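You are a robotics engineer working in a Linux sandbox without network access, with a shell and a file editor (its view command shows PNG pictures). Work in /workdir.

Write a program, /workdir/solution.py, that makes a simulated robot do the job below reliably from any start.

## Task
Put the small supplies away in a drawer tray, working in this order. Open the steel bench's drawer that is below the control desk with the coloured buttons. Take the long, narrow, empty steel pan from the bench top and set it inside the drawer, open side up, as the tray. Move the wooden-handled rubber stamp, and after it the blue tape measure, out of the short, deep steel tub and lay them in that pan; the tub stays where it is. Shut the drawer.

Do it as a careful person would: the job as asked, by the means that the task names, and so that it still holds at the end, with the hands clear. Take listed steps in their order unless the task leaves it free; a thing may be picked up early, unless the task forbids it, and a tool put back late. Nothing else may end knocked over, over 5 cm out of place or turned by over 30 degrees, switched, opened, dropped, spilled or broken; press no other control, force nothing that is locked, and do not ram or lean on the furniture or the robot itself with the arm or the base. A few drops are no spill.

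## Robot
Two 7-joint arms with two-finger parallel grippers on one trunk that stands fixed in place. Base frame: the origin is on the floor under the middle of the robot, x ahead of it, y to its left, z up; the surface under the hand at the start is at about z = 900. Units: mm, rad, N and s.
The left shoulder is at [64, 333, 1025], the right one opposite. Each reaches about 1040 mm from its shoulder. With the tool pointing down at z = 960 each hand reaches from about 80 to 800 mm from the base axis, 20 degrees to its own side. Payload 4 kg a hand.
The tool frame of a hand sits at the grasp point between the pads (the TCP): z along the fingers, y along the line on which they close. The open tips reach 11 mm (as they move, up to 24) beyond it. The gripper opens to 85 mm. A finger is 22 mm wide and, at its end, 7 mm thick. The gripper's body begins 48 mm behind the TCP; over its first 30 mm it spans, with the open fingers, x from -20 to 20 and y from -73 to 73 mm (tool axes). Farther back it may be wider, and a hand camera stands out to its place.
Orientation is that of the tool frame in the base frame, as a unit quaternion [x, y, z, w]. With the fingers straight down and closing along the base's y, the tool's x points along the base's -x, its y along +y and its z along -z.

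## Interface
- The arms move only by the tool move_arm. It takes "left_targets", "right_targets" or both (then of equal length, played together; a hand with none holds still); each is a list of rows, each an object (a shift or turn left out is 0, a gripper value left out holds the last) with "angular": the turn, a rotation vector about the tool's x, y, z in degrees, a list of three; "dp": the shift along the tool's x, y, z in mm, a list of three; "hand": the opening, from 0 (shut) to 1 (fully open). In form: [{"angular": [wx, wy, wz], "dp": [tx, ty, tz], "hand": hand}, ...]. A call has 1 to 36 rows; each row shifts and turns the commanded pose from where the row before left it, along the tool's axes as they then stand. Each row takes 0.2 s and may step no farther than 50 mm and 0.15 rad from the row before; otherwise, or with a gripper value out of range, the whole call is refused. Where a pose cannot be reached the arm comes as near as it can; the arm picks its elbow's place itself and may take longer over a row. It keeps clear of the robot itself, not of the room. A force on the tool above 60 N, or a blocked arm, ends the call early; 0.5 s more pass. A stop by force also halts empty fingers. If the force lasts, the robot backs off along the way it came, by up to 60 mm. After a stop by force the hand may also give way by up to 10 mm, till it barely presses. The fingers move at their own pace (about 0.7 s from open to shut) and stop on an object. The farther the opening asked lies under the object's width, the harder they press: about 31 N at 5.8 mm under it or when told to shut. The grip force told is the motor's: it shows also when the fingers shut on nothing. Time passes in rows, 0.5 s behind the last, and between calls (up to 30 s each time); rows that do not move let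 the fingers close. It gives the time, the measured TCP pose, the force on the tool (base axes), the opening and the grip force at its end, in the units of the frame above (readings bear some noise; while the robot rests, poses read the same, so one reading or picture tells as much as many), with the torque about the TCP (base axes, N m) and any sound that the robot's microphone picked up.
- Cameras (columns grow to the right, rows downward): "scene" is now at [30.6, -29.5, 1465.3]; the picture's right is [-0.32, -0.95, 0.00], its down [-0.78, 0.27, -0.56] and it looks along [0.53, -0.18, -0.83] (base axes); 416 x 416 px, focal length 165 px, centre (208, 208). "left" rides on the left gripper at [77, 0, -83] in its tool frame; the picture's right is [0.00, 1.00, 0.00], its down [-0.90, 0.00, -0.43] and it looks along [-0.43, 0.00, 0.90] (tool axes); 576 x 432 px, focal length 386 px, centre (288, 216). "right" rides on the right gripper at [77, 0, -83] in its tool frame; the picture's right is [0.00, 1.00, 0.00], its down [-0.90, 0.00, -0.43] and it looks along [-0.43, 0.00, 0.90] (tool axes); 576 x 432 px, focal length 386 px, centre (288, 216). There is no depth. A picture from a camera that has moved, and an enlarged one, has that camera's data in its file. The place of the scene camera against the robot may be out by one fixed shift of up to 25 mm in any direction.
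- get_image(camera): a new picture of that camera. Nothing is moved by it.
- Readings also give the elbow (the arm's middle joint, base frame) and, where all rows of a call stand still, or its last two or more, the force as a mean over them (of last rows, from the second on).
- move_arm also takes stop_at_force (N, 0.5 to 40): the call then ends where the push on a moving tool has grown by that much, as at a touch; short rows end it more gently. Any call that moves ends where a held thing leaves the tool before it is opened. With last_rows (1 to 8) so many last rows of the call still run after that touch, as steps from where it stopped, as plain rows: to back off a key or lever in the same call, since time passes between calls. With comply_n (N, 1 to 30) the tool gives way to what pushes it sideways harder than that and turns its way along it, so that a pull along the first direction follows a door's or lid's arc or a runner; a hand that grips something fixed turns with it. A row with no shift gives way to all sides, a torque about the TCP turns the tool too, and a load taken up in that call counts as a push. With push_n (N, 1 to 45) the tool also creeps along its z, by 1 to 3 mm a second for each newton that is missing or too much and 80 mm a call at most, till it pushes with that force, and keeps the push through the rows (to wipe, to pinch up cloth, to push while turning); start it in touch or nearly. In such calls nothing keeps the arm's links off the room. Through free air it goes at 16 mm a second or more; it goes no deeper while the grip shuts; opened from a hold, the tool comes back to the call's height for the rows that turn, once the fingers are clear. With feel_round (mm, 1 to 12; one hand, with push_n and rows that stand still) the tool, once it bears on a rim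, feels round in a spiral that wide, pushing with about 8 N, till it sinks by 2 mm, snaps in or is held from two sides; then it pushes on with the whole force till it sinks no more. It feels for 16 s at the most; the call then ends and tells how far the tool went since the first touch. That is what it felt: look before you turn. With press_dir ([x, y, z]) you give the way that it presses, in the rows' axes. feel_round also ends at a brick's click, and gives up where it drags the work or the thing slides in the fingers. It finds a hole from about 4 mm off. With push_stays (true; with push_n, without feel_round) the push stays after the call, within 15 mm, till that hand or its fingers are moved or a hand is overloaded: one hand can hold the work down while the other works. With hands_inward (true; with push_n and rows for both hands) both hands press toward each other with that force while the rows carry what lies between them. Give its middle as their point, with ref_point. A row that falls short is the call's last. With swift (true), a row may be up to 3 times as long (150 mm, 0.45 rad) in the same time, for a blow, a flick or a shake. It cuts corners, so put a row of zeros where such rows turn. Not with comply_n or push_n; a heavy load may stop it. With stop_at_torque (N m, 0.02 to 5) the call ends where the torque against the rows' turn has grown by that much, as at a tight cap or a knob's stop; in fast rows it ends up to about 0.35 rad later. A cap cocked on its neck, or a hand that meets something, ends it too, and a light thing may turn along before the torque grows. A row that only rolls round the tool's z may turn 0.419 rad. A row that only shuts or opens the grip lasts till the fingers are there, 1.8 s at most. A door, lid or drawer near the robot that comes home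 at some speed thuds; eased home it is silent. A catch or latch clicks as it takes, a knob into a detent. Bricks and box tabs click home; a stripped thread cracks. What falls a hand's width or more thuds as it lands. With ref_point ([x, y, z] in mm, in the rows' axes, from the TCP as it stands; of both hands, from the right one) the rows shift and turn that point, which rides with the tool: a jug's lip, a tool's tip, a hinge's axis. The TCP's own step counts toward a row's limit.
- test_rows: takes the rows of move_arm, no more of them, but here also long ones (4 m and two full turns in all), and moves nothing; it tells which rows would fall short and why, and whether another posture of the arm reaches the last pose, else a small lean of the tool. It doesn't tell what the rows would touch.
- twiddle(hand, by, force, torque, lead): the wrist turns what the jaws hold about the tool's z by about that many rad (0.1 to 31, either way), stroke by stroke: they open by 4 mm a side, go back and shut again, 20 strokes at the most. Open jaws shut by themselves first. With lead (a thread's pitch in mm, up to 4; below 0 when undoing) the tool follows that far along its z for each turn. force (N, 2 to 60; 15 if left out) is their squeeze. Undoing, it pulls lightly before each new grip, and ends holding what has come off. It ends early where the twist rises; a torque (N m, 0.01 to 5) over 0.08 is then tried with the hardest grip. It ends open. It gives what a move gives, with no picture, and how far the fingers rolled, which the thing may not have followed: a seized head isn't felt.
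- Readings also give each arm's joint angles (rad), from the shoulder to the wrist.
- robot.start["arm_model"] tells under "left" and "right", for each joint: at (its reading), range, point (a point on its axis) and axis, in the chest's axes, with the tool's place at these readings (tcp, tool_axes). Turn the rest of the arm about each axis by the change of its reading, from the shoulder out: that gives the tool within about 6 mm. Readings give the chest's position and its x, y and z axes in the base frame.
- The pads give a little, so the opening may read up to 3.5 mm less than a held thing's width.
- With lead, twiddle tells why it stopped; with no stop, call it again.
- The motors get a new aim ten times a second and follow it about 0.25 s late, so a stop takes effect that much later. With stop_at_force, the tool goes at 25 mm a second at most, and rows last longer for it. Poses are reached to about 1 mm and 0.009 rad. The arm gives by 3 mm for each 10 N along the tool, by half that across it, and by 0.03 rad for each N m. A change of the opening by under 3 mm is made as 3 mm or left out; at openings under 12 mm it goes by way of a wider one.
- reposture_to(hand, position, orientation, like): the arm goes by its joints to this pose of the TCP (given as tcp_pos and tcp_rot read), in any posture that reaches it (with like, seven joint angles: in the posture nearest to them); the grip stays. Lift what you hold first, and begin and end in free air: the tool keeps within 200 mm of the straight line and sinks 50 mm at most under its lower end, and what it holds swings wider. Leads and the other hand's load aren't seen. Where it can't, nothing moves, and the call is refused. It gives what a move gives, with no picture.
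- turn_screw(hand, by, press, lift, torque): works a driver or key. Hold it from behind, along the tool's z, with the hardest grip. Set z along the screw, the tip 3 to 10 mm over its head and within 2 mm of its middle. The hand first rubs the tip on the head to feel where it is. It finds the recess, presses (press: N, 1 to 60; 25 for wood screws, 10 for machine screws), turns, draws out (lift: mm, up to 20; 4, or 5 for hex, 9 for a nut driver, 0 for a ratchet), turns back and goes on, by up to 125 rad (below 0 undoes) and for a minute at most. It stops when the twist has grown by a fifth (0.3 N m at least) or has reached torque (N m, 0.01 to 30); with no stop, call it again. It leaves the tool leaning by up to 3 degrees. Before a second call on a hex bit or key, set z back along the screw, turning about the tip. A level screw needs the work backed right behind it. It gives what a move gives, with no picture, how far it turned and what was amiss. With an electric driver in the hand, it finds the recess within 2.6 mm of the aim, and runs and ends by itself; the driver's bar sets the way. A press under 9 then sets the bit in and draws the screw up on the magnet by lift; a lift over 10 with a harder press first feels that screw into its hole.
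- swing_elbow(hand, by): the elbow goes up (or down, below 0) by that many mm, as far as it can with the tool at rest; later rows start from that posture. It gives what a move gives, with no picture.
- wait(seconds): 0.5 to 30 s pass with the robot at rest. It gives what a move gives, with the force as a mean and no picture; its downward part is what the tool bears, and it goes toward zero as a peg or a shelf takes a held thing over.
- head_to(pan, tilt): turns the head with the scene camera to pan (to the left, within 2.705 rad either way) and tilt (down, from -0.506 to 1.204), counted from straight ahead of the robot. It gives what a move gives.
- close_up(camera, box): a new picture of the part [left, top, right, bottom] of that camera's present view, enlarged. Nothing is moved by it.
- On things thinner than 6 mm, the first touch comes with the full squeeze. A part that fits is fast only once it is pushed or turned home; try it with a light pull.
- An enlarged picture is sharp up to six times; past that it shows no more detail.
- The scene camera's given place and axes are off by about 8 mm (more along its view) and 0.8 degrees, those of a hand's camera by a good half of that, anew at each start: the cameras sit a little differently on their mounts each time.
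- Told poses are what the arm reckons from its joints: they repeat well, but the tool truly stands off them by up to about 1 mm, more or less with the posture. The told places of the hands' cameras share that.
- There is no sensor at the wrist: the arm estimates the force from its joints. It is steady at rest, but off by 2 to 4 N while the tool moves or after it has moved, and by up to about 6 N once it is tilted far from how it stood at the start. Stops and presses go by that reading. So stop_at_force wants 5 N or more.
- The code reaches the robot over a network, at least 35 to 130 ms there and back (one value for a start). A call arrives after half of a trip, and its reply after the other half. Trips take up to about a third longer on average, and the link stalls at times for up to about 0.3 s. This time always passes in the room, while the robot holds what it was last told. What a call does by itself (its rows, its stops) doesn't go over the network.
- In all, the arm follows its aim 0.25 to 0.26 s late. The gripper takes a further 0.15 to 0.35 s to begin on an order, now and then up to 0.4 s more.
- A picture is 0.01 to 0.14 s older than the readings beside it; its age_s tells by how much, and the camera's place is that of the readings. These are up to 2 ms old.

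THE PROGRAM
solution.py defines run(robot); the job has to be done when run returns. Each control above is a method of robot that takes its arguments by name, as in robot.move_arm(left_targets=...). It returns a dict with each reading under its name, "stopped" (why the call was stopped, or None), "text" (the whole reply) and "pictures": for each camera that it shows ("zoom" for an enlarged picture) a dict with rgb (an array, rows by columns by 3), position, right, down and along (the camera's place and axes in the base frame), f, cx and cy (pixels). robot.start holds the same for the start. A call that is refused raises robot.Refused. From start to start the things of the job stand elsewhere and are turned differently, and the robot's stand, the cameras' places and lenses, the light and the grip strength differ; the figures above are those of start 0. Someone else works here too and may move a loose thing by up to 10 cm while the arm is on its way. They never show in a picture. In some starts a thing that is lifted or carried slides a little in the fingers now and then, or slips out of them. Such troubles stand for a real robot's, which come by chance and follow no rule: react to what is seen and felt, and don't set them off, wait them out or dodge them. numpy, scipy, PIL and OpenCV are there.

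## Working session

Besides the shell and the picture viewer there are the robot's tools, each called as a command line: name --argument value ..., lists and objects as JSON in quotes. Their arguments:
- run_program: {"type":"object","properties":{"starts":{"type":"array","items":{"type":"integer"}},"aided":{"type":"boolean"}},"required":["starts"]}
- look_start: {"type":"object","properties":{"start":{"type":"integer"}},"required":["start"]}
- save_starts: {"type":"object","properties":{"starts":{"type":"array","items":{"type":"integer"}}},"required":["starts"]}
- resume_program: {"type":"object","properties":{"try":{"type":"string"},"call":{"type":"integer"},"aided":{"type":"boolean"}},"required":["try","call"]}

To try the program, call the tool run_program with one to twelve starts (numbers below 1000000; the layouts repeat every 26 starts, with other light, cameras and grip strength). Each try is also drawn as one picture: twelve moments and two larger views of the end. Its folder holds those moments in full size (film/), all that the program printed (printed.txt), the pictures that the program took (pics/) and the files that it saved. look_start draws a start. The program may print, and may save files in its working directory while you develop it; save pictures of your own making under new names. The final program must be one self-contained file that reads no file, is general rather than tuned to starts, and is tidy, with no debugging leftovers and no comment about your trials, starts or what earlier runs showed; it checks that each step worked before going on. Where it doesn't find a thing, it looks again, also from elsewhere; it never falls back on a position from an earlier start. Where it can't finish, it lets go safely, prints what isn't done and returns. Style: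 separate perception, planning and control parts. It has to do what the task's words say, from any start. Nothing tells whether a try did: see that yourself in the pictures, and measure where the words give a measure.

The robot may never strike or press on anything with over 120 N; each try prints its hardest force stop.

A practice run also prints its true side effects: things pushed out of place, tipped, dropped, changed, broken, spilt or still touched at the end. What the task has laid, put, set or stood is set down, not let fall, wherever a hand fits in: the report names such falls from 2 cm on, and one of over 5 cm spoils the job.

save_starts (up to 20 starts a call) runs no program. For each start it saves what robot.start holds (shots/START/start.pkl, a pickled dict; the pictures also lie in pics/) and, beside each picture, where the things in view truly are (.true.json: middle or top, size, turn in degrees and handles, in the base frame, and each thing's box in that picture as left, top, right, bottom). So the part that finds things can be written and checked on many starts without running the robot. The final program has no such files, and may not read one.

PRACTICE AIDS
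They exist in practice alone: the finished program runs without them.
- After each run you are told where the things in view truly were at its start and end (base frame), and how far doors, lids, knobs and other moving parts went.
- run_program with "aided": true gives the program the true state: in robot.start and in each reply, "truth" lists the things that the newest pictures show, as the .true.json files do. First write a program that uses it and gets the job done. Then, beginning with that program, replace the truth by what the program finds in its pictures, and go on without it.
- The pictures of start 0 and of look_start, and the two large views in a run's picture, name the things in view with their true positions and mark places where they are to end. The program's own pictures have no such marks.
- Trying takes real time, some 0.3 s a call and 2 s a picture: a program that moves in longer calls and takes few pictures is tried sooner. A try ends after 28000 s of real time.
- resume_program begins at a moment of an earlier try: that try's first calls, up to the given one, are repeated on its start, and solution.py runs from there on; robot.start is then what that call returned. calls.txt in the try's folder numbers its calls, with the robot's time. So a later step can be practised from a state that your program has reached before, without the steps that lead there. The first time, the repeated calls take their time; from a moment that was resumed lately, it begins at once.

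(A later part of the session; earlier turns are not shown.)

```bash
cd /workdir && sed -n 1,330p dev/p2_planning.py
```

```text
# ======================================================================================
# Planning
# ======================================================================================

FAR = 60.0              # clearances beyond this do not matter
SLIDE = 26.0            # a carried supply should be able to slide this far before the fingertips lose it
LINK_RADIUS = 48.0
SHOULDER, ELBOW, WRIST, FLANGE = 1, 3, 5, 6
WRIST_BEHIND_TCP = 309.5
PARKED = np.array([-1.22, -0.15, 0.0, 1.5, 0.0, 1.79, 0.0])
TILTS = np.unique(np.outer((-1, 1), (0, 0.18, 0.33, 0.45, 0.53, 0.6, 0.68, 0.76)))
OTHER = {'left': 'right', 'right': 'left'}


# ---- What stands in the way: each solid is a function that gives the distance of points from it

def block(frame, *bounds):
    low, high = np.reshape(bounds, (3, 2)).T

    def distance(points):
        over = np.abs(to_local(frame, points) - (low + high) / 2) - (high - low) / 2
        return np.linalg.norm(np.maximum(over, 0), axis=-1) + np.minimum(over.max(axis=-1), 0)
    return distance


def from_segment(points, first, last):
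    share = ((points - first) * (last - first)).sum(axis=-1) / np.square(last - first).sum(axis=-1)
    return np.linalg.norm(points - first - np.clip(share, 0, 1)[..., None] * (last - first), axis=-1)


def rod(first, last, radius):
    return lambda points: from_segment(points, np.asarray(first, float), np.asarray(last, float)) - radius


def shell(vessel, frame):
    profile = np.array([(1, vessel.height - 3), (vessel.flange - 1, vessel.height - 1),
                        (vessel.floor_inset, 3), (150, 3)])

    def distance(points):
        local = to_local(frame, points)
        section = np.stack([vessel.inset(local), local[..., 2]], -1)
        return np.min([from_segment(section, a, b) for a, b in zip(profile, profile[1:])], axis=0) - 1
    return distance


def solid(thing, frame):
    if isinstance(thing, Vessel):
        return shell(thing, frame)
    parts = [block(frame, *np.column_stack([corners.min(axis=0), corners.max(axis=0)]).ravel())
             for corners, kind in thing.parts if kind != LABEL]
    return lambda points: np.min([part(points) for part in parts], axis=0)


def is_low(frame):
    """Whether a thing in this pose is down in the drawer rather than on the bench."""
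    return frame[2, 3] < BENCH_UNDERSIDE


@dataclass
class Scene:
    """What is known of the room: the bench's frame, how far the drawer is out, and where the things are."""
    bench: np.ndarray = None
    opening: float = 0.0
    places: dict = field(default_factory=dict)
    rolls: list = field(default_factory=list)

    def drawer(self, opening=None):
        """The drawer's frame; it is the bench's frame when the drawer is shut."""
        return self.bench @ pose(place=(self.opening if opening is None else opening) * Y)

    def slide_to(self, opening):
        """Notes how far the drawer is out now; what lies in it goes along."""
        shift, self.opening = (opening - self.opening) * self.bench[:3, 1], opening
        self.places.update({thing: shifted(frame, shift) for thing, frame in self.places.items() if is_low(frame)})

    def note(self, thing, frame):
        """Notes where a thing is now; what lies in the pan goes along with it."""
        for supply in self.in_pan() if thing is PAN else ():
            self.places[supply] = shifted(self.places[supply], (frame - self.places[PAN])[:3, 3])
        self.places[thing] = frame

    def widest_opening(self):
        """How far the drawer can come out before its runners end or its front nears the robot."""
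        slab, front = block(np.eye(4), *SLAB), np.linspace(-1, 1, 60)[:, None] * FRONT_HALF_WIDTH * X
        front = front + [0, FRONT_OUTSIDE, SLAB[5] - 10]
        free = [d for d in np.arange(0, DRAWER_TRAVEL - 45) if slab(to_base(self.drawer(d), front)).min() > 7]
        return float(np.argmax(np.diff([*free, np.inf]) > 1)) if free else 0.0

    def supports(self, centre, reach):
        """A grid of spots round the centre where a small thing could rest: in a vessel, the drawer or on the bench."""
        marks = np.arange(-reach, reach + 1, 6.0)
        spots = np.array([(centre[0] + x, centre[1] + y, 0) for x, y in product(marks, marks)])
        x, y, _ = to_local(self.bench, spots).T
        in_drawer = (np.abs(x) < DRAWER_HALF_WIDTH) & (y > BENCH_EDGE - 70) & (y < self.opening + FRONT_INSIDE)
        for a, b, _ in self.rolls:
            in_drawer &= np.hypot(x - a, y - self.opening - b) > ROLL_RADIUS
        on_bench = (y < BENCH_EDGE) & (y > DESK[3])
        spots = np.vstack([spots[on_bench] + BENCH_Z * UP, spots[in_drawer] + DRAWER_FLOOR * UP])
        for vessel in {PAN, TUB} & set(self.places):
            local = to_local(self.places[vessel], spots)
            spots[(vessel.inset(local) > vessel.floor_inset) & (np.abs(local[:, 2]) < 10), 2] += vessel.floor_thickness
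        return spots

    def in_pan(self):
        """The supplies that lie in the pan."""
        corners = {supply: to_local(self.places[PAN], to_base(self.places[supply], supply.corners))
                   for supply in (STAMP, TAPE) if supply in self.places}
        return [supply for supply, local in corners.items()
                if PAN.inset(local.mean(axis=0)) > PAN.floor_inset and -10 < local[:, 2].min() < 25]

    def bench_top(self):
        return block(self.bench, BENCH_RIGHT_END, 2000, -1500, BENCH_EDGE, BENCH_UNDERSIDE, BENCH_Z)

    def furniture(self):
        if self.bench is None:
            return [lambda points: np.minimum(points[..., 2] - 1060, 800 - np.linalg.norm(points[..., :2], axis=-1))]
        return [self.bench_top(), block(self.bench, *DESK), block(self.bench, *CASE), block(self.bench, *CASE_FLAPS),
                block(self.bench, 330, 2000, -1500, BENCH_EDGE - 20, BENCH_Z, BENCH_Z + 90)]

    def drawer_solids(self):
        if self.bench is None:
            return []
        frame, half = self.drawer(), DRAWER_HALF_WIDTH
        bends = (-90, FRONT_OUTSIDE), (-90, 0), (90, 0), (90, FRONT_OUTSIDE)
        handle = to_base(frame, [(x, y, BAR_Z) for x, y in bends])
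        return [block(frame, -FRONT_HALF_WIDTH, FRONT_HALF_WIDTH, FRONT_INSIDE, FRONT_OUTSIDE, 715, FRONT_TOP),
                block(frame, -half, half, -560, FRONT_INSIDE, 715, DRAWER_FLOOR),
                block(frame, half, half + 15, -560, FRONT_INSIDE, 715, FRONT_TOP),
                block(frame, -half - 15, -half, -560, FRONT_INSIDE, 715, FRONT_TOP),
                *(rod(first, last, BAR_THICKNESS / 2) for first, last in zip(handle, handle[1:])),
                *(block(frame, x - ROLL_RADIUS, x + ROLL_RADIUS, y - ROLL_RADIUS, y + ROLL_RADIUS, 715, top)
                  for x, y, top in self.rolls)]

    def solids(self, without=None):
        """All that is in the way, but for one thing or, given DRAWER, the drawer with what is in it."""
        things = [solid(thing, frame) for thing, frame in self.places.items()
                  if thing is not without and not (without is DRAWER and is_low(frame))]
        return self.furniture() + things + ([] if without is DRAWER else self.drawer_solids())

    def solids_on_routes(self):
        """The same with a layer on the bench as high as its loose things, wherever they may be by now."""
        if self.bench is None:
            return self.solids()
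        return self.solids() + [block(self.bench, BENCH_RIGHT_END, 2000, -1500, BENCH_EDGE - 30, BENCH_Z, BENCH_Z + 82)]


def clearance(solids, points, radii):
    """The least gap between each set of balls (... x balls x 3) and the solids."""
    return np.minimum(np.min([(distance(points) - radii).min(axis=-1) for distance in solids], axis=0), FAR)


def tightness(gaps):
    """What it costs to pass something this closely."""
    return 0.3 * np.maximum(9 - gaps, 0)


@cache
def hand_balls(opening, spacing):
    """Balls (x, y, z, radius) in the tool frame that cover the hand; those of the fingers are points on their skin."""
    half, tip = opening / 2, fingertip(opening)
    skin = [(half, tip - 30), (half, tip), (half + 7, tip), (half + 12, tip - 6), (half + 12, tip - 35),
            (half + 31, tip - 41), (half + 35, tip - 49), (62 + 7 * opening / WIDEST, -76)]
    marks = np.vstack([resample(skin, spacing)[0], skin[1:]])
    balls = [(across * (11 if z > tip - 37 else 14), way * y, z, 0)
             for (y, z), across, way in product(marks, (-1, 0, 1) if spacing < 10 else (-1, 1), (-1, 1))]
    balls += [(0, y, -72, 24) for y in (-44, -22, 0, 22, 44)] + [(0, 0, z, 42) for z in (-110, -135, -160)]
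    balls += [(83, y, -99, 21) for y in (-11, 11)] + [(55, 0, -105, 18), (-40, 0, -92, 17), (-40, 0, -110, 17)]
    return np.array(balls + [(62, y, -142, 27) for y in (-25, 0, 25)], float)


def load_balls(thing, hold):
    """Points on a held thing (hold is its pose in the tool frame), but for those near what it stands on."""
    if isinstance(thing, Vessel):
        rings = (0, thing.height), (thing.flange, thing.height - 8), (thing.floor_inset - 3, 12)
        points = np.vstack([resample(thing.ring(inset, z), 22)[0] for inset, z in rings])
    else:
        points = thing.corners[::2]
    return np.column_stack([to_base(hold, points), np.zeros(len(points))])


def placed(balls, tools):
    """The balls' middles for each of these tool poses."""
    return balls[..., :3] @ np.swapaxes(tools[..., :3, :3], -1, -2) + tools[..., None, :3, 3]


# ---- The arms

class Kinematics:
    """Forward and inverse kinematics of one arm, for many postures at once."""

    def __init__(self, start, side):
        model = start['arm_model'][side]
        chest, axes = np.array(start['chest position']), np.array(start['chest axes'])
        self.at = np.array(model['at'])
        self.low, self.high = np.array(model['range']).T
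        self.points = chest + np.array(model['point']) @ axes
        self.axes = np.array([unit(axis) for axis in np.array(model['axis']) @ axes])
        self.tool = pose(Rotation.from_matrix((np.array(model['tool_axes']) @ axes).T).as_matrix(),
                         chest + np.array(model['tcp']) @ axes)
        self.skews = np.array([np.cross(np.eye(3), axis) for axis in self.axes])

    def forward(self, postures):
        """Tool poses, joint points and joint axes of these postures."""
        angles = np.atleast_2d(postures) - self.at
        frames = np.tile(np.eye(4), (len(angles), 1, 1))
        points, axes = np.empty((2, len(angles), 7, 3))
        for joint, skew in enumerate(self.skews):
            rot, angle = frames[:, :3, :3], angles[:, joint, None, None]
            points[:, joint], axes[:, joint] = rot @ self.points[joint] + frames[:, :3, 3], rot @ self.axes[joint]
            frames[:, :3, :3] = rot @ (np.eye(3) + np.sin(angle) * skew + (1 - np.cos(angle)) * (skew @ skew))
            frames[:, :3, 3] = points[:, joint] - frames[:, :3, :3] @ self.points[joint]
        return frames @ self.tool, points, axes

    def solve(self, postures, tools, rounds, margin):
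        """Damped least squares from these postures to these tool poses; also tells which of them arrived."""
        low, high = self.low + margin, self.high - margin
        for step in range(rounds + 1):
            now, points, axes = self.forward(postures)
            spin = Rotation.from_matrix(tools[..., :3, :3] @ now[:, :3, :3].transpose(0, 2, 1)).as_rotvec()
            error = np.hstack([(tools[..., :3, 3] - now[:, :3, 3]) / 300, spin])
            size = np.linalg.norm(error, axis=1)
            if step == rounds or size.max() < 1e-3:
                return postures, size < 4e-3
            slopes = np.concatenate([np.cross(axes, now[:, None, :3, 3] - points) / 300, axes], axis=2)
            for _ in range(2):
                gram = slopes.transpose(0, 2, 1) @ slopes + (1e-4 + 0.05 * size[:, None, None] ** 2) * np.eye(6)
                change = (slopes @ np.linalg.solve(gram, error[..., None]))[..., 0]
                stuck = ((postures <= low) & (change < 0)) | ((postures >= high) & (change > 0))
                if not stuck.any():
                    break
                slopes = slopes * ~stuck[..., None]
            change *= np.minimum(1, 0.5 / np.maximum(np.abs(change).max(axis=1, keepdims=True), 1e-9))
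            postures = np.clip(postures + change, low, high)

    def leeway(self, postures):
        return np.minimum(postures - self.low, self.high - postures).min(axis=-1)

    def apart(self, first, second):
        """How far any joint or corner of the hand lies between two postures."""
        tools, joints, _ = self.forward(np.array([first, second]))
        points = np.hstack([joints, placed(100 * np.eye(3), tools)])
        return np.linalg.norm(points[0] - points[1], axis=1).max()

    def stretch(self, tools):
        """Distance from the shoulder to the wrist for these tool poses."""
        return np.linalg.norm(tools[..., :3, 3] - WRIST_BEHIND_TCP * tools[..., :3, 2] - self.points[SHOULDER], axis=-1)

    def clearance(self, postures, solids, balls):
        """The least gap of the links and of these balls on the tool from the solids and from the upper arm."""
        tools, joints, _ = self.forward(postures)
        links = [np.linspace(joints[:, a], joints[:, b], count, axis=1)[:, skip:]
                 for a, b, count, skip in ((SHOULDER, ELBOW, 7, 3), (ELBOW, WRIST, 6, 1), (WRIST, FLANGE, 4, 1))]
        least = clearance(solids, np.hstack(links), LINK_RADIUS)
        upper_arm = rod(joints[:, None, SHOULDER], joints[:, None, ELBOW], LINK_RADIUS)
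        return np.minimum(least, clearance([*solids, upper_arm], placed(balls, tools), balls[..., 3]))


@dataclass
class Hold:
    """A tool pose in a thing's frame, with the opening to come with and the width that is gripped."""
    tool: np.ndarray
    opening: float
    width: float
    cost: float


@dataclass
class Stroke:
    """Tool poses to pass through in straight moves. The hand holds something from `grip` to `release`."""
    poses: list
    cost: float
    opening: float = WIDEST
    width: float = 0.0
    grip: int = 0
    release: int = 0
    hold: np.ndarray = None
    load: np.ndarray = None

    @property
    def parting(self):
        """The opening with which the hand lets go."""
        return min(self.width + 20, self.opening)


@dataclass
class Plan:
    side: str
    stroke: Stroke
    posture: np.ndarray
    cost: float


class Planner:
    """Picks the arm, the posture and the stroke for a step, and finds routes between postures."""
    LEAST_GAP = 1.5

    def __init__(self, start, scene):
        self.arms = {side: Kinematics(start, side) for side in SIDES}
        self.scene = scene
        self.random = np.random.default_rng(0)

    def body(self, side, other_posture=PARKED):
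        """The robot's own solids as one arm meets them."""
        tools, joints, _ = self.arms[OTHER[side]].forward(other_posture)
        chain = [joints[0, SHOULDER], joints[0, ELBOW], joints[0, WRIST], tools[0, :3, 3]]
        return [block(np.eye(4), *SLAB), rod((0, 0, 700), (0, 0, 1400), 35), rod((0, 0, 1420), (10, 0, 1480), 75),
                *(rod(arm.points[SHOULDER] - 300 * UP, arm.points[SHOULDER], 52) for arm in self.arms.values()),
                *(rod(first, last, radius) for first, last, radius in zip(chain, chain[1:], (55, 55, 75)))]

    def strain(self, side, tools):
        """What it costs an arm to be stretched or folded as far as these runs of tool poses need."""
        stretch = self.arms[side].stretch(tools)
        least, most = stretch.min(axis=-1), stretch.max(axis=-1)
        cost = 0.03 * (np.maximum(most - 690, 0) + np.maximum(340 - least, 0))
        return np.where((least > 262) & (most < 729), cost, np.inf)

    def hold_costs(self, holds, thing, frame, level):
        """What each hold costs on a thing in this pose: the hand needs room, and an arm has to lift it to the level."""
        frames = np.array([frame, lifted(thing, frame, level)])
        runs = frames @ np.array([hold.tool for hold in holds])[:, None]
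        costs = [hold.cost for hold in holds] + np.min([self.strain(side, runs) for side in SIDES], axis=0)
        costs[np.argsort(costs)[3000:]] = np.inf
        solids = self.scene.solids(thing if isinstance(thing, Supply) else None)
        solids = [distance for distance in solids if distance(frame[:3, 3] + 100 * UP) < 260]
        openings = np.array([hold.opening for hold in holds])
        for opening, (back, spacing) in product(set(openings), ((0, 100), (0, 6), (15, 6), (35, 6))):
            chosen, balls = np.isfinite(costs) & (openings == opening), hand_balls(opening, spacing)
            if chosen.any():
```

```bash
cd /workdir && sed -n 330,640p dev/p2_planning.py
```

```text
            if chosen.any():
                gaps = clearance(solids, placed(balls - [0, 0, back, 0], runs[chosen, 0]), balls[:, 3])
                costs[chosen] += np.where(gaps < self.LEAST_GAP, np.inf, (back == 0) * tightness(gaps) / 2)
        return costs

    def carries(self, thing, holds, goals, levels, postures):
        """Plans that take a thing, by one of the best of these holds, to one of the goals."""
        start = self.scene.places[thing]
        costs = self.hold_costs(holds, thing, start, levels[0][0])
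        holds = [holds[i] for i in np.argsort(costs)[:100] if np.isfinite(costs[i])]
        return self.plans(carry_strokes(thing, start, holds, goals, levels), postures, thing)

    def hand_gap(self, stroke, handled, step):
        """The least gap that the hand and its load keep along a stroke, tried at steps of this length."""
        poses, around, others = np.array(stroke.poses), self.scene.solids(), self.scene.solids(handled)
        slab = [block(np.eye(4), *SLAB)]

        def least(first, last, solids, balls):
            legs = (between(poses[i:i + 1], poses[i + 1:i + 2], step, step / 150)[:, 0] for i in range(first, last))
            tools = np.vstack([poses[first:first + 1], *legs])
            return clearance(solids + slab, placed(balls, tools), balls[:, 3]).min()

        empty = hand_balls(stroke.opening, 6)
        if stroke.release == 0:
            return least(0, len(poses) - 1, around, empty)
        gaps = [least(0, stroke.grip, others if isinstance(handled, Supply) else around, empty) if stroke.grip else FAR,
                least(stroke.release, len(poses) - 1, others, hand_balls(stroke.parting, 6))]
        if min(gaps) >= self.LEAST_GAP:
            gaps.append(least(stroke.grip, stroke.release, others, hand_balls(stroke.width, 12)))
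            if stroke.load is not None:
                gaps += [least(stroke.grip, stroke.grip + 1, [self.scene.bench_top()], stroke.load),
                         least(stroke.grip + 1, stroke.release, others, stroke.load)]
        return min(gaps)

    def follow(self, side, strokes, seeds):
        """Runs the arm through each stroke from its seed posture: the first postures, and what each costs."""
        arm, poses = self.arms[side], np.array([stroke.poses for stroke in strokes])
        solids = self.scene.furniture() + self.body(side)
        firsts, fine = arm.solve(seeds, poses[:, 0], 30, 0.1)
        costs, alive = np.full(len(seeds), np.inf), np.nonzero(fine)[0]
        now, leeway, gaps = firsts[alive], arm.leeway(firsts), np.full(len(seeds), FAR)
        balls = hand_balls(WIDEST, 100)[-14:]
        for leg in range(poses.shape[1]):
            for tools in between(poses[:, max(leg - 1, 0)], poses[:, leg], 45, 0.16):
                if len(alive) == 0:
                    return firsts, costs
                before = now
                now, fine = arm.solve(now, tools[alive], 5, 0.02)
                leeway[alive] = np.minimum(leeway[alive], arm.leeway(now))
                gaps[alive] = np.minimum(gaps[alive], arm.clearance(now, solids, balls) + 10)
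                fine &= (gaps[alive] > 12) & (leeway[alive] > 0.05) & (np.abs(now - before).max(axis=1) < 0.6)
                now, alive = now[fine], alive[fine]
        costs[alive] = 8 * np.maximum(0.35 - leeway[alive], 0) + 0.03 * np.maximum(45 - gaps[alive], 0)
        return firsts, costs

    def plans(self, strokes, postures, handled=None):
        """Ways to make one of the strokes, cheapest first."""
        queue = []
        for side in SIDES if strokes else ():
            strains = self.strain(side, np.array([stroke.poses for stroke in strokes]))
            change = 0.12 * np.abs(postures[OTHER[side]] - PARKED).sum()
            queue += [(stroke.cost + strain + change, side, stroke)
                      for stroke, strain in zip(strokes, strains) if np.isfinite(strain)]
        queue.sort(key=lambda item: item[0])
        found, gaps, batches = [], {}, 0
        while queue and not (found and (batches >= 3 or min(plan.cost for plan in found) < queue[0][0] + 0.6)):
            batch = []
            while queue and len(batch) < 20:
                cost, side, stroke = queue.pop(0)
                if id(stroke) not in gaps:
                    rough = self.hand_gap(stroke, handled, 1000)
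                    gaps[id(stroke)] = rough if rough < self.LEAST_GAP else self.hand_gap(stroke, handled, 12)
                if gaps[id(stroke)] >= self.LEAST_GAP:
                    batch.append((cost + tightness(gaps[id(stroke)]), side, stroke))
            for side in SIDES:
                found += self.postured([item for item in batch if item[1] == side], postures[side])
            batches += bool(found)
        return sorted(found, key=lambda plan: plan.cost)

    def postured(self, items, posture):
        """The best posture in which to begin each of these strokes of one arm."""
        if not items:
            return []
        side, count = items[0][1], 14
        seeds = self.random.uniform([-3, -1.2, -3, 0.4, -3, -2, -3], [3, 1.2, 3, 2.2, 3, 2, 3], (len(items), count, 7))
        seeds[:, 1:count // 2] = 0.6 * posture + 0.4 * seeds[:, 1:count // 2]
        seeds[:, 0] = posture
        strokes = [stroke for _, _, stroke in items for _ in range(count)]
        firsts, costs = self.follow(side, strokes, seeds.reshape(-1, 7))
        costs = (costs + 0.12 * np.abs(firsts - posture).sum(axis=1)).reshape(-1, count)
        return [Plan(side, stroke, firsts[i * count + costs[i].argmin()], cost + costs[i].min())
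                for i, (cost, _, stroke) in enumerate(items) if np.isfinite(costs[i].min())]

    def route(self, side, postures, goal, balls):
        """Postures that lead to the goal in straight joint moves, clear of everything; None if none are found."""
        arm, start = self.arms[side], postures[side]
        solids = self.scene.solids_on_routes() + self.body(side, postures[OTHER[side]])
        ends = np.array([start, goal])
        end_tools, end_gaps = arm.forward(ends)[0], np.minimum(arm.clearance(ends, solids, balls), 12) - 2

        def free(path):
            away = np.linalg.norm(arm.forward(path)[0][:, None, :3, 3] - end_tools[:, :3, 3], axis=-1)
            return arm.clearance(path, solids, balls) >= np.minimum((end_gaps + 0.2 * away).min(axis=1), 35)

        raised = [arm.solve(ends, np.array([shifted(tool, rise * UP) for tool in end_tools]), 12, 0.05)[0]
                  for rise in (70, 160)]
        mixes = np.linspace(start, goal, 160) + self.random.normal(size=(160, 7)) * np.tile([[0.25], [0.6]], (80, 1))
        nodes = np.clip(np.vstack([*raised, PARKED, mixes]), arm.low + 0.05, arm.high - 0.05)
        nodes = np.vstack([ends, nodes[free(nodes)]])
        lengths, passed = np.linalg.norm(nodes[:, None] - nodes, axis=-1) ** 1.1 + 0.5, set()
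        for _ in range(150):
            before, path = dijkstra(lengths, indices=1, return_predecessors=True)[1], [0]
            while path[-1] > 1 or len(path) == 1:
                path.append(before[path[-1]])
            if path[-1] < 0:
                break
            for a, b in set(zip(path, path[1:])) - passed:
                if not free(np.linspace(nodes[a], nodes[b], int(np.abs(nodes[a] - nodes[b]).max() / 0.05) + 2)).all():
                    lengths[a, b] = lengths[b, a] = np.inf
                    break
                passed.add((a, b))
            else:
                return nodes[path]
        return None


# ---- Strokes

def headings(count):
    return [turn(UP, 2 * np.pi * i / count) for i in range(count)]


def look_strokes(spot, distance, spread, apart_from, slant):
    """Poses in which a hand's camera looks down on a spot at about this slant (a turn), away from earlier views."""
    strokes = []
    for lean, around in [(0, np.eye(3)), *product((0.22 * spread, 0.44 * spread), headings(8))]:
        along = slant @ around @ turn(Y, lean) @ -UP
        for heading, nearer in product(headings(8), (1.0, 0.8)):
            place = spot - nearer * distance * along
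            if all(np.linalg.norm(place - other) > 0.3 * distance for other in apart_from):
                rot = tool_axes(along, heading @ Y) @ CAMERA_AXES
                strokes.append(Stroke([pose(rot, place - rot @ CAMERA_PLACE)], 4 * lean + 5 * (1 - nearer)))
    return strokes


def slide_strokes(scene, target):
    """Takes the drawer's handle from above and in front, and slides the drawer to the target or part of the way."""
    strokes, drawer, whole = [], scene.drawer(), target - scene.opening
    for short, tilt, swivel, offset, flip in product((0, 25, 60, abs(whole) / 2), (0.35, 0.55, 0.72, 0.9, 1.1),
                                                     (0, -0.35, 0.35), (0, -40, 40), (1, -1)):
        if short and short > abs(whole) - 20:
            continue
        closing = turn(X, -tilt) @ Y
        pointing = turn(closing, swivel) @ turn(X, -tilt) @ -UP
        grasp = drawer @ pose(tool_axes(pointing, flip * closing), np.array([offset, 0, BAR_Z]) - 4 * pointing)
        end = shifted(grasp, (whole - np.sign(whole) * short) * drawer[:3, 1])
        cost = 1.5 * abs(tilt - 0.6) + 1.5 * abs(swivel) + abs(offset) / 100 + short / (14 if target else 6)
        strokes.append(Stroke([backed(grasp, 65), grasp, end, backed(end, 65)], cost, 34.0, BAR_THICKNESS, 1, 2))
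    return strokes


def pan_holds():
    """Holds astride the pan's wall and leaning with it, so that the pan hangs level."""
    holds, slope = [], turn(Y, 0.32)
    swivels = 0, -0.25, 0.25, -0.45, 0.45, -0.6, 0.6, -0.75, 0.75, -0.95, 0.95
    for quarter, swivel, flip in product(range(4), swivels, (1, -1)):
        depth = 30 if abs(swivel) < 0.5 else 30 - 36 * (abs(swivel) - 0.45)
        rim = np.array([(PAN.width if quarter % 2 else PAN.length) / 2 - 7, 0, PAN.height])
        tool = pose(tool_axes(slope @ turn(X, swivel) @ -UP, flip * slope @ X), rim + depth * slope @ -UP)
        cost = 2 * abs(swivel) + 0.2 * (30 - depth) + 0.5 * (quarter % 2)
        holds += [Hold(upright(0, 0, 0, quarter * np.pi / 2) @ tool, opening, 13.0, cost + (50 - opening) / 10)
                  for opening in (50.0, 34.0)]
    return holds


def supply_holds(supply, frame, slide):
    """Holds on a supply from above; those that are central, upright and deep enough to bear this slide cost least."""
    holds, up = [], frame[2, :3]
    for pinch in supply.pinches:
        if abs(pinch.closing @ up) > 0.5 or ((supply.corners - pinch.spot) @ up).max() > 40:
            continue
        above = unit(up - pinch.closing * (pinch.closing @ up))
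        aside = np.cross(above, pinch.closing)
        shares = [(0, 0), (0.5, 0), (1, 0), (0.4, 0.4), (0.4, -0.4), (0.7, 0.7), (0.7, -0.7)]
        offsets = np.unique((shares @ np.array([above, aside]) * pinch.slack).round(), axis=0)
        tip, highest = fingertip(pinch.width), np.abs(above) @ pinch.slack
        for tilt, flip in product(TILTS, (1, -1)):
            axes = tool_axes(turn(pinch.closing, tilt) @ -above, flip * pinch.closing)
            for offset, back, play in product(offsets, (-0.35, 0, 0.35, 0.7), (16, 8)):
                place = pinch.spot + offset - back * tip * axes[:, 2]
                depth = highest - offset @ above + (1 - back) * tip * np.cos(tilt)
                cost = (pinch.cost + 1.5 * abs(tilt) + 0.8 * (axes[:, 0] @ up < -0.1) + 0.08 * abs(offset @ aside)
                        + 2.5 * back ** 2 + 0.08 * (16 - play) + 0.3 * max(slide - depth, 0))
                holds.append(Hold(pose(axes, place), min(pinch.width + play, WIDEST), pinch.width, cost))
    return holds


def lifted(thing, frame, level):
    """A thing's pose with its bottom raised to a level; a supply that is far out leans in, which spares reach."""
    rise = max(level - thing.bottom(frame), 2)
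    lean = np.clip(np.linalg.norm(frame[:2, 3]) - 650, 0, 220) * rise / 80000 if isinstance(thing, Supply) else 0
    leaning = pose(turn(unit(np.cross(frame[:3, 3], UP)), lean) @ frame[:3, :3], frame[:3, 3])
    return shifted(leaning, (thing.bottom(frame) + rise - thing.bottom(leaning)) * UP)


def carried(thing, start, goal, level, spin):
    """Poses of a thing that is lifted to a level, carried and turned by `spin` about the vertical, and lowered."""
    path = [pose(turn(UP, (share - 1) * spin) @ goal[:3, :3], (1 - share) * start[:3, 3] + share * goal[:3, 3])
            for share in (1 / 3, 2 / 3, 1)]
    return np.array([start, *(lifted(thing, frame, level) for frame in (start, *path)), goal])


def spin_between(start, goal):
    """The turn about the vertical that brings one pose nearest to another."""
    change = goal[:3, :3] @ start[:3, :3].T
    return np.arctan2(change[1, 0] - change[0, 1], change[0, 0] + change[1, 1])


def carry_strokes(thing, start, holds, goals, levels):
    """Strokes that take a thing from the start and set it down at one of the goals."""
    strokes = []
    paths = [(carried(thing, start, goal, level, spin), goal_cost + level_cost + 0.35 * abs(spin))
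             for (goal, goal_cost), (level, level_cost) in product(goals, levels)
             for spin in spin_between(start, goal) + np.array([0, 2, -2]) * np.pi if abs(spin) < 3.7]
    for hold in holds:
        in_hand = np.linalg.inv(hold.tool)
        load = load_balls(thing, in_hand)
        load = load[to_base(start @ hold.tool, load[:, :3])[:, 2] > thing.bottom(start) + 10]
        for path, cost in paths:
            poses = list(path @ hold.tool)
            away = [backed(poses[-1], 45), shifted(backed(poses[-1], 45), 50 * UP)]
            lead = [shifted(backed(poses[0], 55), 40 * UP), backed(poses[0], 55)]
            strokes.append(Stroke(lead + poses + away, hold.cost + cost, hold.opening, hold.width, len(lead),
                                  len(lead) + len(poses) - 1, in_hand, load))
    return strokes


def pan_goals(scene):
    """Poses of the pan on the drawer's floor, lengthwise along the front and in the longest free stretch."""
    spare, goals = scene.opening + FRONT_INSIDE - BENCH_EDGE - PAN.width, []
    for behind_front, depth_cost in {min(spare / 2, 30): 0, max(spare - 18, spare / 2): 0.6}.items():
        y = FRONT_INSIDE - behind_front - PAN.width / 2
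        taken = sorted([(-DRAWER_HALF_WIDTH,) * 2, (DRAWER_HALF_WIDTH,) * 2,
                        *((a - ROLL_RADIUS, a + ROLL_RADIUS) for a, b, _ in scene.rolls
                          if abs(b - y) < PAN.width / 2 + ROLL_RADIUS + 10)])
        first, last = max(((a[1], b[0]) for a, b in zip(taken, taken[1:])), key=lambda span: span[1] - span[0])
        slack = max(last - first - PAN.length, 0) / 2
        for share, yaw in product((0, -0.45, 0.45), (0, np.pi)):
            x = (first + last) / 2 + share * slack
            goals.append((scene.drawer() @ upright(x, y, DRAWER_FLOOR, yaw), depth_cost + abs(share)))
    return goals


def awkwardness(scene, frame):
    """How badly the pan stands on the bench for being taken to the drawer."""
    return 1.5 * abs(frame[:3, 0] @ scene.bench[:3, 1]) + abs(np.linalg.norm(frame[:2, 3]) - 640) / 80


def handier_pan_places(scene):
    """Poses of the pan on the bench, with room round them, in which it stands better than now."""
    start, rim, solids, places = scene.places[PAN], resample(PAN.ring(0, PAN.height), 20)[0], scene.solids(PAN), []
    yaws = yaw_of(start) - yaw_of(scene.bench), *np.arange(12) * np.pi / 6
    for x, y, yaw in product(range(-330, 1, 55), (-120, -165, -210), yaws):
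        frame = scene.bench @ upright(x, y, BENCH_Z, yaw)
        on_bench = to_local(scene.bench, to_base(frame, rim))[:, 1].max() < BENCH_EDGE
        better = awkwardness(scene, frame) < awkwardness(scene, start) - 0.3
        if on_bench and better and clearance(solids, to_base(frame, rim), 0) > 35:
            places.append((frame, 2 * awkwardness(scene, frame)))
    return sorted(places, key=lambda place: place[1])[:60]


def supply_poses(supply, frame, vessel_frame, spots):
    """Poses of a supply at these spots of a vessel's floor, turned every way, on the side that it has downward now."""
    rest = turn(UP, yaw_of(vessel_frame)) @ max(supply.rests, key=lambda rest: rest[2] @ frame[2, :3])
    return [supply.resting(heading @ rest, *to_base(vessel_frame, (x, y, PAN.floor_thickness)))
            for (x, y), heading in product(spots, headings(8))]


def spots_in_pan(scene):
    """Two spots of the pan's floor for the supplies; they lie toward the front if the bench overhangs the pan."""
    pan = scene.places[PAN]
    out = to_local(scene.bench, pan[:3, 3])[1] - BENCH_EDGE
    aside = np.clip(65 - out, 0, 28) * np.sign(pan[:3, 1] @ scene.bench[:3, 1])
    return (-52, aside), (52, aside)


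def pan_plans(planner, postures):
    """Plans that take the pan into the drawer or, where that is hard, to a handier place on the bench."""
    holds, levels = pan_holds(), [(BENCH_Z + 35, 0), (BENCH_Z + TUB.height + 18, 1.2)]
    direct = planner.carries(PAN, holds, pan_goals(planner.scene), levels, postures)
    if direct and direct[0].cost < 7:
        return direct
    return planner.carries(PAN, holds, handier_pan_places(planner.scene), levels, postures) or direct


def supply_plans(planner, postures, supply):
    """Plans that take a supply into the pan or, where the tub's wall bars a firm hold, shift it to the tub's middle."""
    start, tub = planner.scene.places[supply], planner.scene.places[TUB]
    holds = supply_holds(supply, start, SLIDE)
    level = DRAWER_FLOOR + PAN.height + 20 if is_low(start) else BENCH_Z + TUB.height + 10
    goals = supply_poses(supply, start, planner.scene.places[PAN], spots_in_pan(planner.scene))
    goals = [(goal, 0.6 * (i % 2)) for i, goal in enumerate(goals)]
    direct = planner.carries(supply, holds, goals, [(level, 0.7), (level + 18, 0)], postures)
    if direct and direct[0].cost < 5.5 or TUB.inset(to_local(tub, supply.middle(start))) < 0 or is_low(start):
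        return direct
    worst = planner.hold_costs(holds, supply, start, level).min() - 1
    goals = [(goal, 2 * cost) for goal in supply_poses(supply, start, tub, ((0, 0), (15, -15)))
             if (cost := planner.hold_costs(holds, supply, goal, level).min()) < worst]
    light_holds = supply_holds(supply, start, SLIDE / 3)
    return planner.carries(supply, light_holds, goals, [(supply.bottom(start), 0)], postures) or direct
```

```bash
cd /workdir && for f in $(grep -l "pan is not where it was" runs/*/log.txt); do echo "== $f"; grep -e 'outline pan' -e PRINT -e 'plans pan' $f | grep -B4 'pan is not where' | cut -c1-170; done
```

```text
== runs/012_start20/log.txt
[  24.7 #16] outline pan [5] score 0.44 [848.1, 48.4, 900.0] err [14.1, -15.6, 0.5] yaw -1.7 tilt 0/0 2.2s
[  79.4 #43] outline pan [10] score 0.83 [833.8, 64.1, 900.0] err [-0.2, 0.1, 0.5] yaw -0.0 tilt 0/0 1.1s
[  79.4 #43] plans pan 864 12 left cost 3.62 (2.20) [0.43, 0.89, -0.35, 0.75, 0.69, 1.1, -0.2] grip [803.0, 7.0, 937.0] tilt 34 w 13.0 end [528.0, -52.0, 772.0] gap 5.2 0
[  85.2 #47] outline pan [11] score 0.51 [815.8, 46.1, 900.0] err [-36.2, 30.1, -0.5] yaw -4.0 tilt 0/0 0.2s
[  89.0 #49] PRINT Trying again, as the pan is not where it was.
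== runs/012_start5/log.txt
[  25.8 #16] outline pan [4] score 0.45 [645.7, -373.3, 900.0] err [-41.3, -12.3, 0.5] yaw -3.2 tilt 0/0 2.2s
[  88.5 #48] outline pan [9] score 0.88 [684.9, -360.1, 900.0] err [-2.1, 0.9, 0.5] yaw -0.1 tilt 0/0 1.1s
[  88.5 #48] plans pan 240 3 right cost 7.99 (2.97) [0.6, 1.0, 1.12, 0.61, -0.48, 1.89, -2.66] grip [634.0, -256.0, 937.0] tilt 23 w 13.0 end [407.0, -97.0, 772.0] gap 5.
[  98.9 #54] outline pan [10] score 0.22 [682.8, -356.3, 900.0] err [-61.2, -13.3, -0.5] yaw -0.3 tilt 0/0 0.2s
[ 101.9 #56] PRINT Trying again, as the pan is not where it was.
== runs/017_start13/log.txt
[  98.4 #47] outline pan [8] score 0.84 [599.6, -403.4, 900.0] err [-0.4, 0.6, 0.5] yaw -0.4 tilt 0/0 1.2s
[  98.4 #47] plans pan 2664 20 right cost 1.99 (1.24) [-0.81, 0.37, -1.08, 1.73, -2.55, -1.03, 0.72] grip [540.0, -379.0, 937.0] tilt 18 w 13.0 end [550.0, 2.0, 772.0] ga
[ 108.2 #52] outline pan [9] score 0.84 [600.8, -402.8, 900.0] err [0.8, 1.2, 0.5] yaw -0.8 tilt 0/0 0.4s
[ 111.2 #54] outline pan [10] score 0.74 [607.6, -386.5, 900.0] err [7.6, 17.5, 0.5] yaw -1.0 tilt 0/0 0.4s
[ 113.1 #55] PRINT Trying again, as the pan is not where it was.
== runs/017_start15/log.txt
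[  83.3 #43] outline pan [9] score 0.88 [640.8, -418.7, 900.0] err [-0.2, -0.7, 0.5] yaw 0.1 tilt 0/0 1.1s
[  83.3 #43] plans pan 2448 20 right cost 1.71 (1.16) [0.1, 0.33, 0.1, 1.57, 0.18, 0.99, 0.87] grip [588.0, -382.0, 937.0] tilt 18 w 13.0 end [518.0, -30.0, 772.0] gap 7.
[  89.7 #47] outline pan [10] score 0.84 [640.4, -418.3, 900.0] err [-0.6, -0.3, 0.5] yaw -0.1 tilt 0/0 0.4s
[  92.6 #49] outline pan [11] score 0.77 [655.0, -398.1, 900.0] err [14.0, 19.9, 0.5] yaw 0.0 tilt 0/0 0.3s
[  94.5 #50] PRINT Trying again, as the pan is not where it was.
== runs/018_start22/log.txt
[  25.5 #16] outline pan [5] score 0.78 [570.9, -230.9, 900.0] err [3.9, -5.9, 0.5] yaw 0.2 tilt 0/0 2.4s
[  84.8 #44] outline pan [10] score 0.85 [566.8, -226.4, 900.0] err [-0.2, -1.4, 0.5] yaw -0.5 tilt 0/0 1.1s
[  84.8 #44] plans pan 2160 18 right cost 1.32 (0.57) [0.49, 0.38, -0.24, 1.51, 0.42, 1.29, -0.12] grip [490.0, -139.0, 937.0] tilt 18 w 13.0 end [419.0, -38.0, 772.0] ga
[  92.6 #49] outline pan [11] score 0.92 [583.0, -286.1, 900.0] err [-2.0, 1.9, -0.5] yaw -1.0 tilt 0/0 0.3s
[  94.1 #50] PRINT Trying again, as the pan is not where it was.
== runs/018_start25/log.txt
[  86.4 #44] outline pan [8] score 0.91 [411.3, -518.0, 900.0] err [-2.7, -0.0, 0.5] yaw 0.6 tilt 0/0 1.2s
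[  86.4 #44] plans pan 2400 20 right cost 2.13 (0.97) [-0.59, 0.33, 0.46, 1.6, -0.43, 1.42, 0.6] grip [378.0, -573.0, 937.0] tilt 18 w 13.0 end [553.0, -64.0, 772.0] gap 
[  93.1 #48] outline pan [9] score 0.92 [412.5, -516.9, 900.0] err [-1.5, 1.1, 0.5] yaw 0.3 tilt 0/0 0.3s
[  95.7 #50] outline pan [10] score 0.65 [428.4, -527.3, 900.0] err [14.4, -9.3, 0.5] yaw 0.1 tilt 0/0 0.3s
[  97.5 #51] PRINT Trying again, as the pan is not where it was.
== runs/018_start29/log.txt
[  25.6 #16] outline pan [4] score 0.37 [474.2, -420.6, 900.0] err [16.2, -34.6, 0.5] yaw -0.6 tilt 0/0 2.5s
[  83.3 #45] outline pan [9] score 0.92 [456.5, -386.3, 900.0] err [-1.5, -0.3, 0.5] yaw 0.5 tilt 0/0 1.1s
[  83.3 #45] plans pan 3600 18 right cost 1.75 (0.47) [-0.58, 0.04, 0.18, 1.94, -0.36, 1.17, 0.06] grip [370.0, -463.0, 937.0] tilt 18 w 13.0 end [429.0, -97.0, 772.0] ga
[  89.1 #49] outline pan [10] score 0.86 [511.1, -391.2, 900.0] err [-4.9, 1.8, -0.5] yaw 0.7 tilt 0/0 0.4s
[  90.3 #50] PRINT Trying again, as the pan is not where it was.
== runs/019_start40/log.txt
[  80.5 #45] outline pan [9] score 0.89 [585.7, -274.5, 900.0] err [0.7, -2.5, 0.5] yaw 0.5 tilt 0/0 1.1s
[  80.5 #45] plans pan 2160 19 right cost 1.77 (1.08) [-0.21, 0.34, -0.95, 1.71, 0.63, 1.2, 0.06] grip [489.0, -210.0, 937.0] tilt 18 w 13.0 end [448.0, -123.0, 772.0] ga
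[  88.2 #50] outline pan [10] score 0.81 [585.3, -273.7, 900.0] err [0.3, -1.7, 0.5] yaw 0.2 tilt 0/0 0.4s
[  90.8 #52] outline pan [11] score 0.29 [575.8, -288.0, 900.0] err [-90.2, 14.0, -0.5] yaw -13.0 tilt 0/0 0.3s
[  92.6 #53] PRINT Trying again, as the pan is not where it was.
== runs/019_start41/log.txt
[  22.9 #13] outline pan [3] score 0.40 [655.5, -441.4, 900.0] err [14.5, -23.4, 0.5] yaw 0.7 tilt 0/0 2.4s
[  80.7 #42] outline pan [8] score 0.94 [641.8, -417.6, 900.0] err [0.8, 0.4, 0.5] yaw -0.0 tilt 0/0 1.1s
[  80.7 #42] plans pan 2520 20 right cost 1.72 (1.16) [0.11, 0.33, 0.11, 1.56, 0.18, 0.99, 0.87] grip [589.0, -380.0, 937.0] tilt 18 w 13.0 end [522.0, -30.0, 772.0] gap 
[  86.8 #46] outline pan [9] score 0.88 [725.7, -412.1, 900.0] err [-0.3, -1.1, -0.5] yaw 0.6 tilt 0/0 0.3s
[  88.1 #47] PRINT Trying again, as the pan is not where it was.
--
[ 122.9 #69] outline pan [13] score 0.90 [732.8, -419.8, 900.0] err [1.8, 0.2, 0.5] yaw 0.6 tilt 0/0 1.1s
[ 122.9 #69] plans pan 1368 18 right cost 3.30 (2.36) [0.08, 0.55, 0.11, 1.22, 0.14, 1.12, 0.91] grip [680.0, -382.0, 937.0] tilt 18 w 13.0 end [522.0, -30.0, 772.0] gap 
[ 131.3 #74] outline pan [14] score 0.80 [731.3, -421.6, 900.0] err [0.3, -1.6, 0.5] yaw 0.2 tilt 0/0 0.3s
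[ 134.0 #76] outline pan [15] score 0.81 [736.9, -412.6, 900.0] err [5.9, 7.4, 0.5] yaw 0.6 tilt 0/0 0.3s
[ 135.8 #77] PRINT Trying again, as the pan is not where it was.
[ 140.0 #80] outline pan [16] score 0.91 [732.3, -419.3, 900.0] err [1.3, 0.7, 0.5] yaw 0.5 tilt 0/0 1.0s
[ 140.0 #80] plans pan 1368 18 right cost 3.19 (2.36) [0.08, 0.54, 0.1, 1.23, 0.15, 1.12, 0.9] grip [680.0, -382.0, 937.0] tilt 18 w 13.0 end [522.0, -30.0, 772.0] gap 7.
[ 147.2 #84] outline pan [17] score 0.81 [731.4, -420.0, 900.0] err [0.4, -0.0, 0.5] yaw 0.3 tilt 0/0 0.3s
[ 149.9 #86] outline pan [18] score 0.81 [737.1, -412.9, 900.0] err [6.1, 7.1, 0.5] yaw 0.6 tilt 0/0 0.3s
[ 151.8 #87] PRINT Trying again, as the pan is not where it was.
[ 156.0 #90] outline pan [19] score 0.90 [732.2, -419.4, 900.0] err [1.2, 0.6, 0.5] yaw 0.6 tilt 0/0 1.1s
[ 156.0 #90] plans pan 1368 19 right cost 3.19 (2.36) [0.07, 0.54, 0.08, 1.23, 0.16, 1.12, 0.89] grip [680.0, -382.0, 937.0] tilt 18 w 13.0 end [522.0, -30.0, 772.0] gap 
[ 163.2 #94] outline pan [20] score 0.82 [731.6, -420.7, 900.0] err [0.6, -0.7, 0.5] yaw 0.3 tilt 0/0 0.3s
[ 165.9 #96] outline pan [21] score 0.81 [737.1, -413.1, 900.0] err [6.1, 6.9, 0.5] yaw 0.6 tilt 0/0 0.3s
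[ 167.8 #97] PRINT Trying again, as the pan is not where it was.
== runs/026_start24/log.txt
[  23.1 #13] outline pan [3] score 0.59 [420.1, -537.8, 900.0] err [10.1, -19.8, 0.5] yaw 2.7 tilt 0/0 2.2s
[  79.6 #42] outline pan [8] score 0.90 [408.9, -519.2, 900.0] err [-1.1, -1.2, 0.5] yaw 0.0 tilt 0/0 1.0s
[  79.6 #42] plans pan 3600 35 right cost 1.88 (0.69) [-0.56, 0.2, 0.71, 1.82, -0.46, 1.43, 0.12] grip [296.0, -547.0, 937.0] tilt 23 w 13.0 end [424.0, -97.0, 772.0] gap
[  87.0 #46] outline pan [9] score 0.89 [390.1, -564.2, 900.0] err [-0.9, 1.8, -0.5] yaw -0.3 tilt 0/0 0.4s
[  88.3 #47] PRINT Trying again, as the pan is not where it was.
== runs/026_start56/log.txt
[  24.9 #15] outline pan [4] score 0.60 [620.1, -381.8, 900.0] err [22.1, -23.8, 0.5] yaw 0.4 tilt 0/0 2.3s
[  81.7 #43] outline pan [9] score 0.95 [597.3, -358.6, 900.0] err [-0.7, -0.6, 0.5] yaw -0.6 tilt 0/0 1.1s
[  81.7 #43] plans pan 2952 17 right cost 0.67 (0.11) [0.06, 0.16, 0.52, 1.81, -0.4, 1.03, -0.46] grip [494.0, -412.0, 937.0] tilt 18 w 13.0 end [417.0, -37.0, 772.0] gap
[  88.3 #47] outline pan [10] score 0.82 [563.1, -301.2, 900.0] err [0.1, -0.2, -0.5] yaw -0.3 tilt 0/0 0.3s
[  89.7 #48] PRINT Trying again, as the pan is not where it was.
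== runs/027_start120/log.txt
[  79.7 #45] outline pan [10] score 0.88 [526.4, -388.8, 900.0] err [-1.6, -1.8, 0.5] yaw -0.1 tilt 0/0 1.0s
[  79.7 #45] plans pan 2400 16 right cost 2.26 (1.26) [0.32, 0.46, -0.05, 1.37, 0.33, 1.43, -0.4] grip [523.0, -273.0, 937.0] tilt 18 w 13.0 end [434.0, -96.0, 772.0] gap
[  90.4 #51] outline pan [11] score 0.88 [525.8, -387.5, 900.0] err [-2.2, -0.5, 0.5] yaw -0.4 tilt 0/0 0.3s
[  93.0 #53] outline pan [12] score 0.27 [564.7, -368.4, 900.0] err [70.7, 108.6, -0.5] yaw 15.3 tilt 0/0 0.3s
[  94.7 #54] PRINT Trying again, as the pan is not where it was.
== runs/027_start19/log.txt
[  25.1 #15] outline pan [4] score 0.50 [585.2, -344.8, 900.0] err [21.2, 13.2, 0.5] yaw -0.2 tilt 0/0 2.2s
[  88.7 #45] outline pan [9] score 0.88 [563.3, -357.8, 900.0] err [-0.7, 0.2, 0.5] yaw -0.5 tilt 0/0 1.0s
[  88.7 #45] plans pan 2520 30 right cost 3.59 (1.20) [-1.44, 0.46, -1.3, 1.78, 0.27, 0.89, 2.71] grip [506.0, -459.0, 937.0] tilt 23 w 13.0 end [443.0, -55.0, 772.0] gap
[ 107.8 #54] outline pan [10] score 0.80 [602.6, -320.0, 900.0] err [3.6, -2.0, -0.5] yaw -0.7 tilt 0/0 0.3s
[ 109.2 #55] PRINT Trying again, as the pan is not where it was.
```

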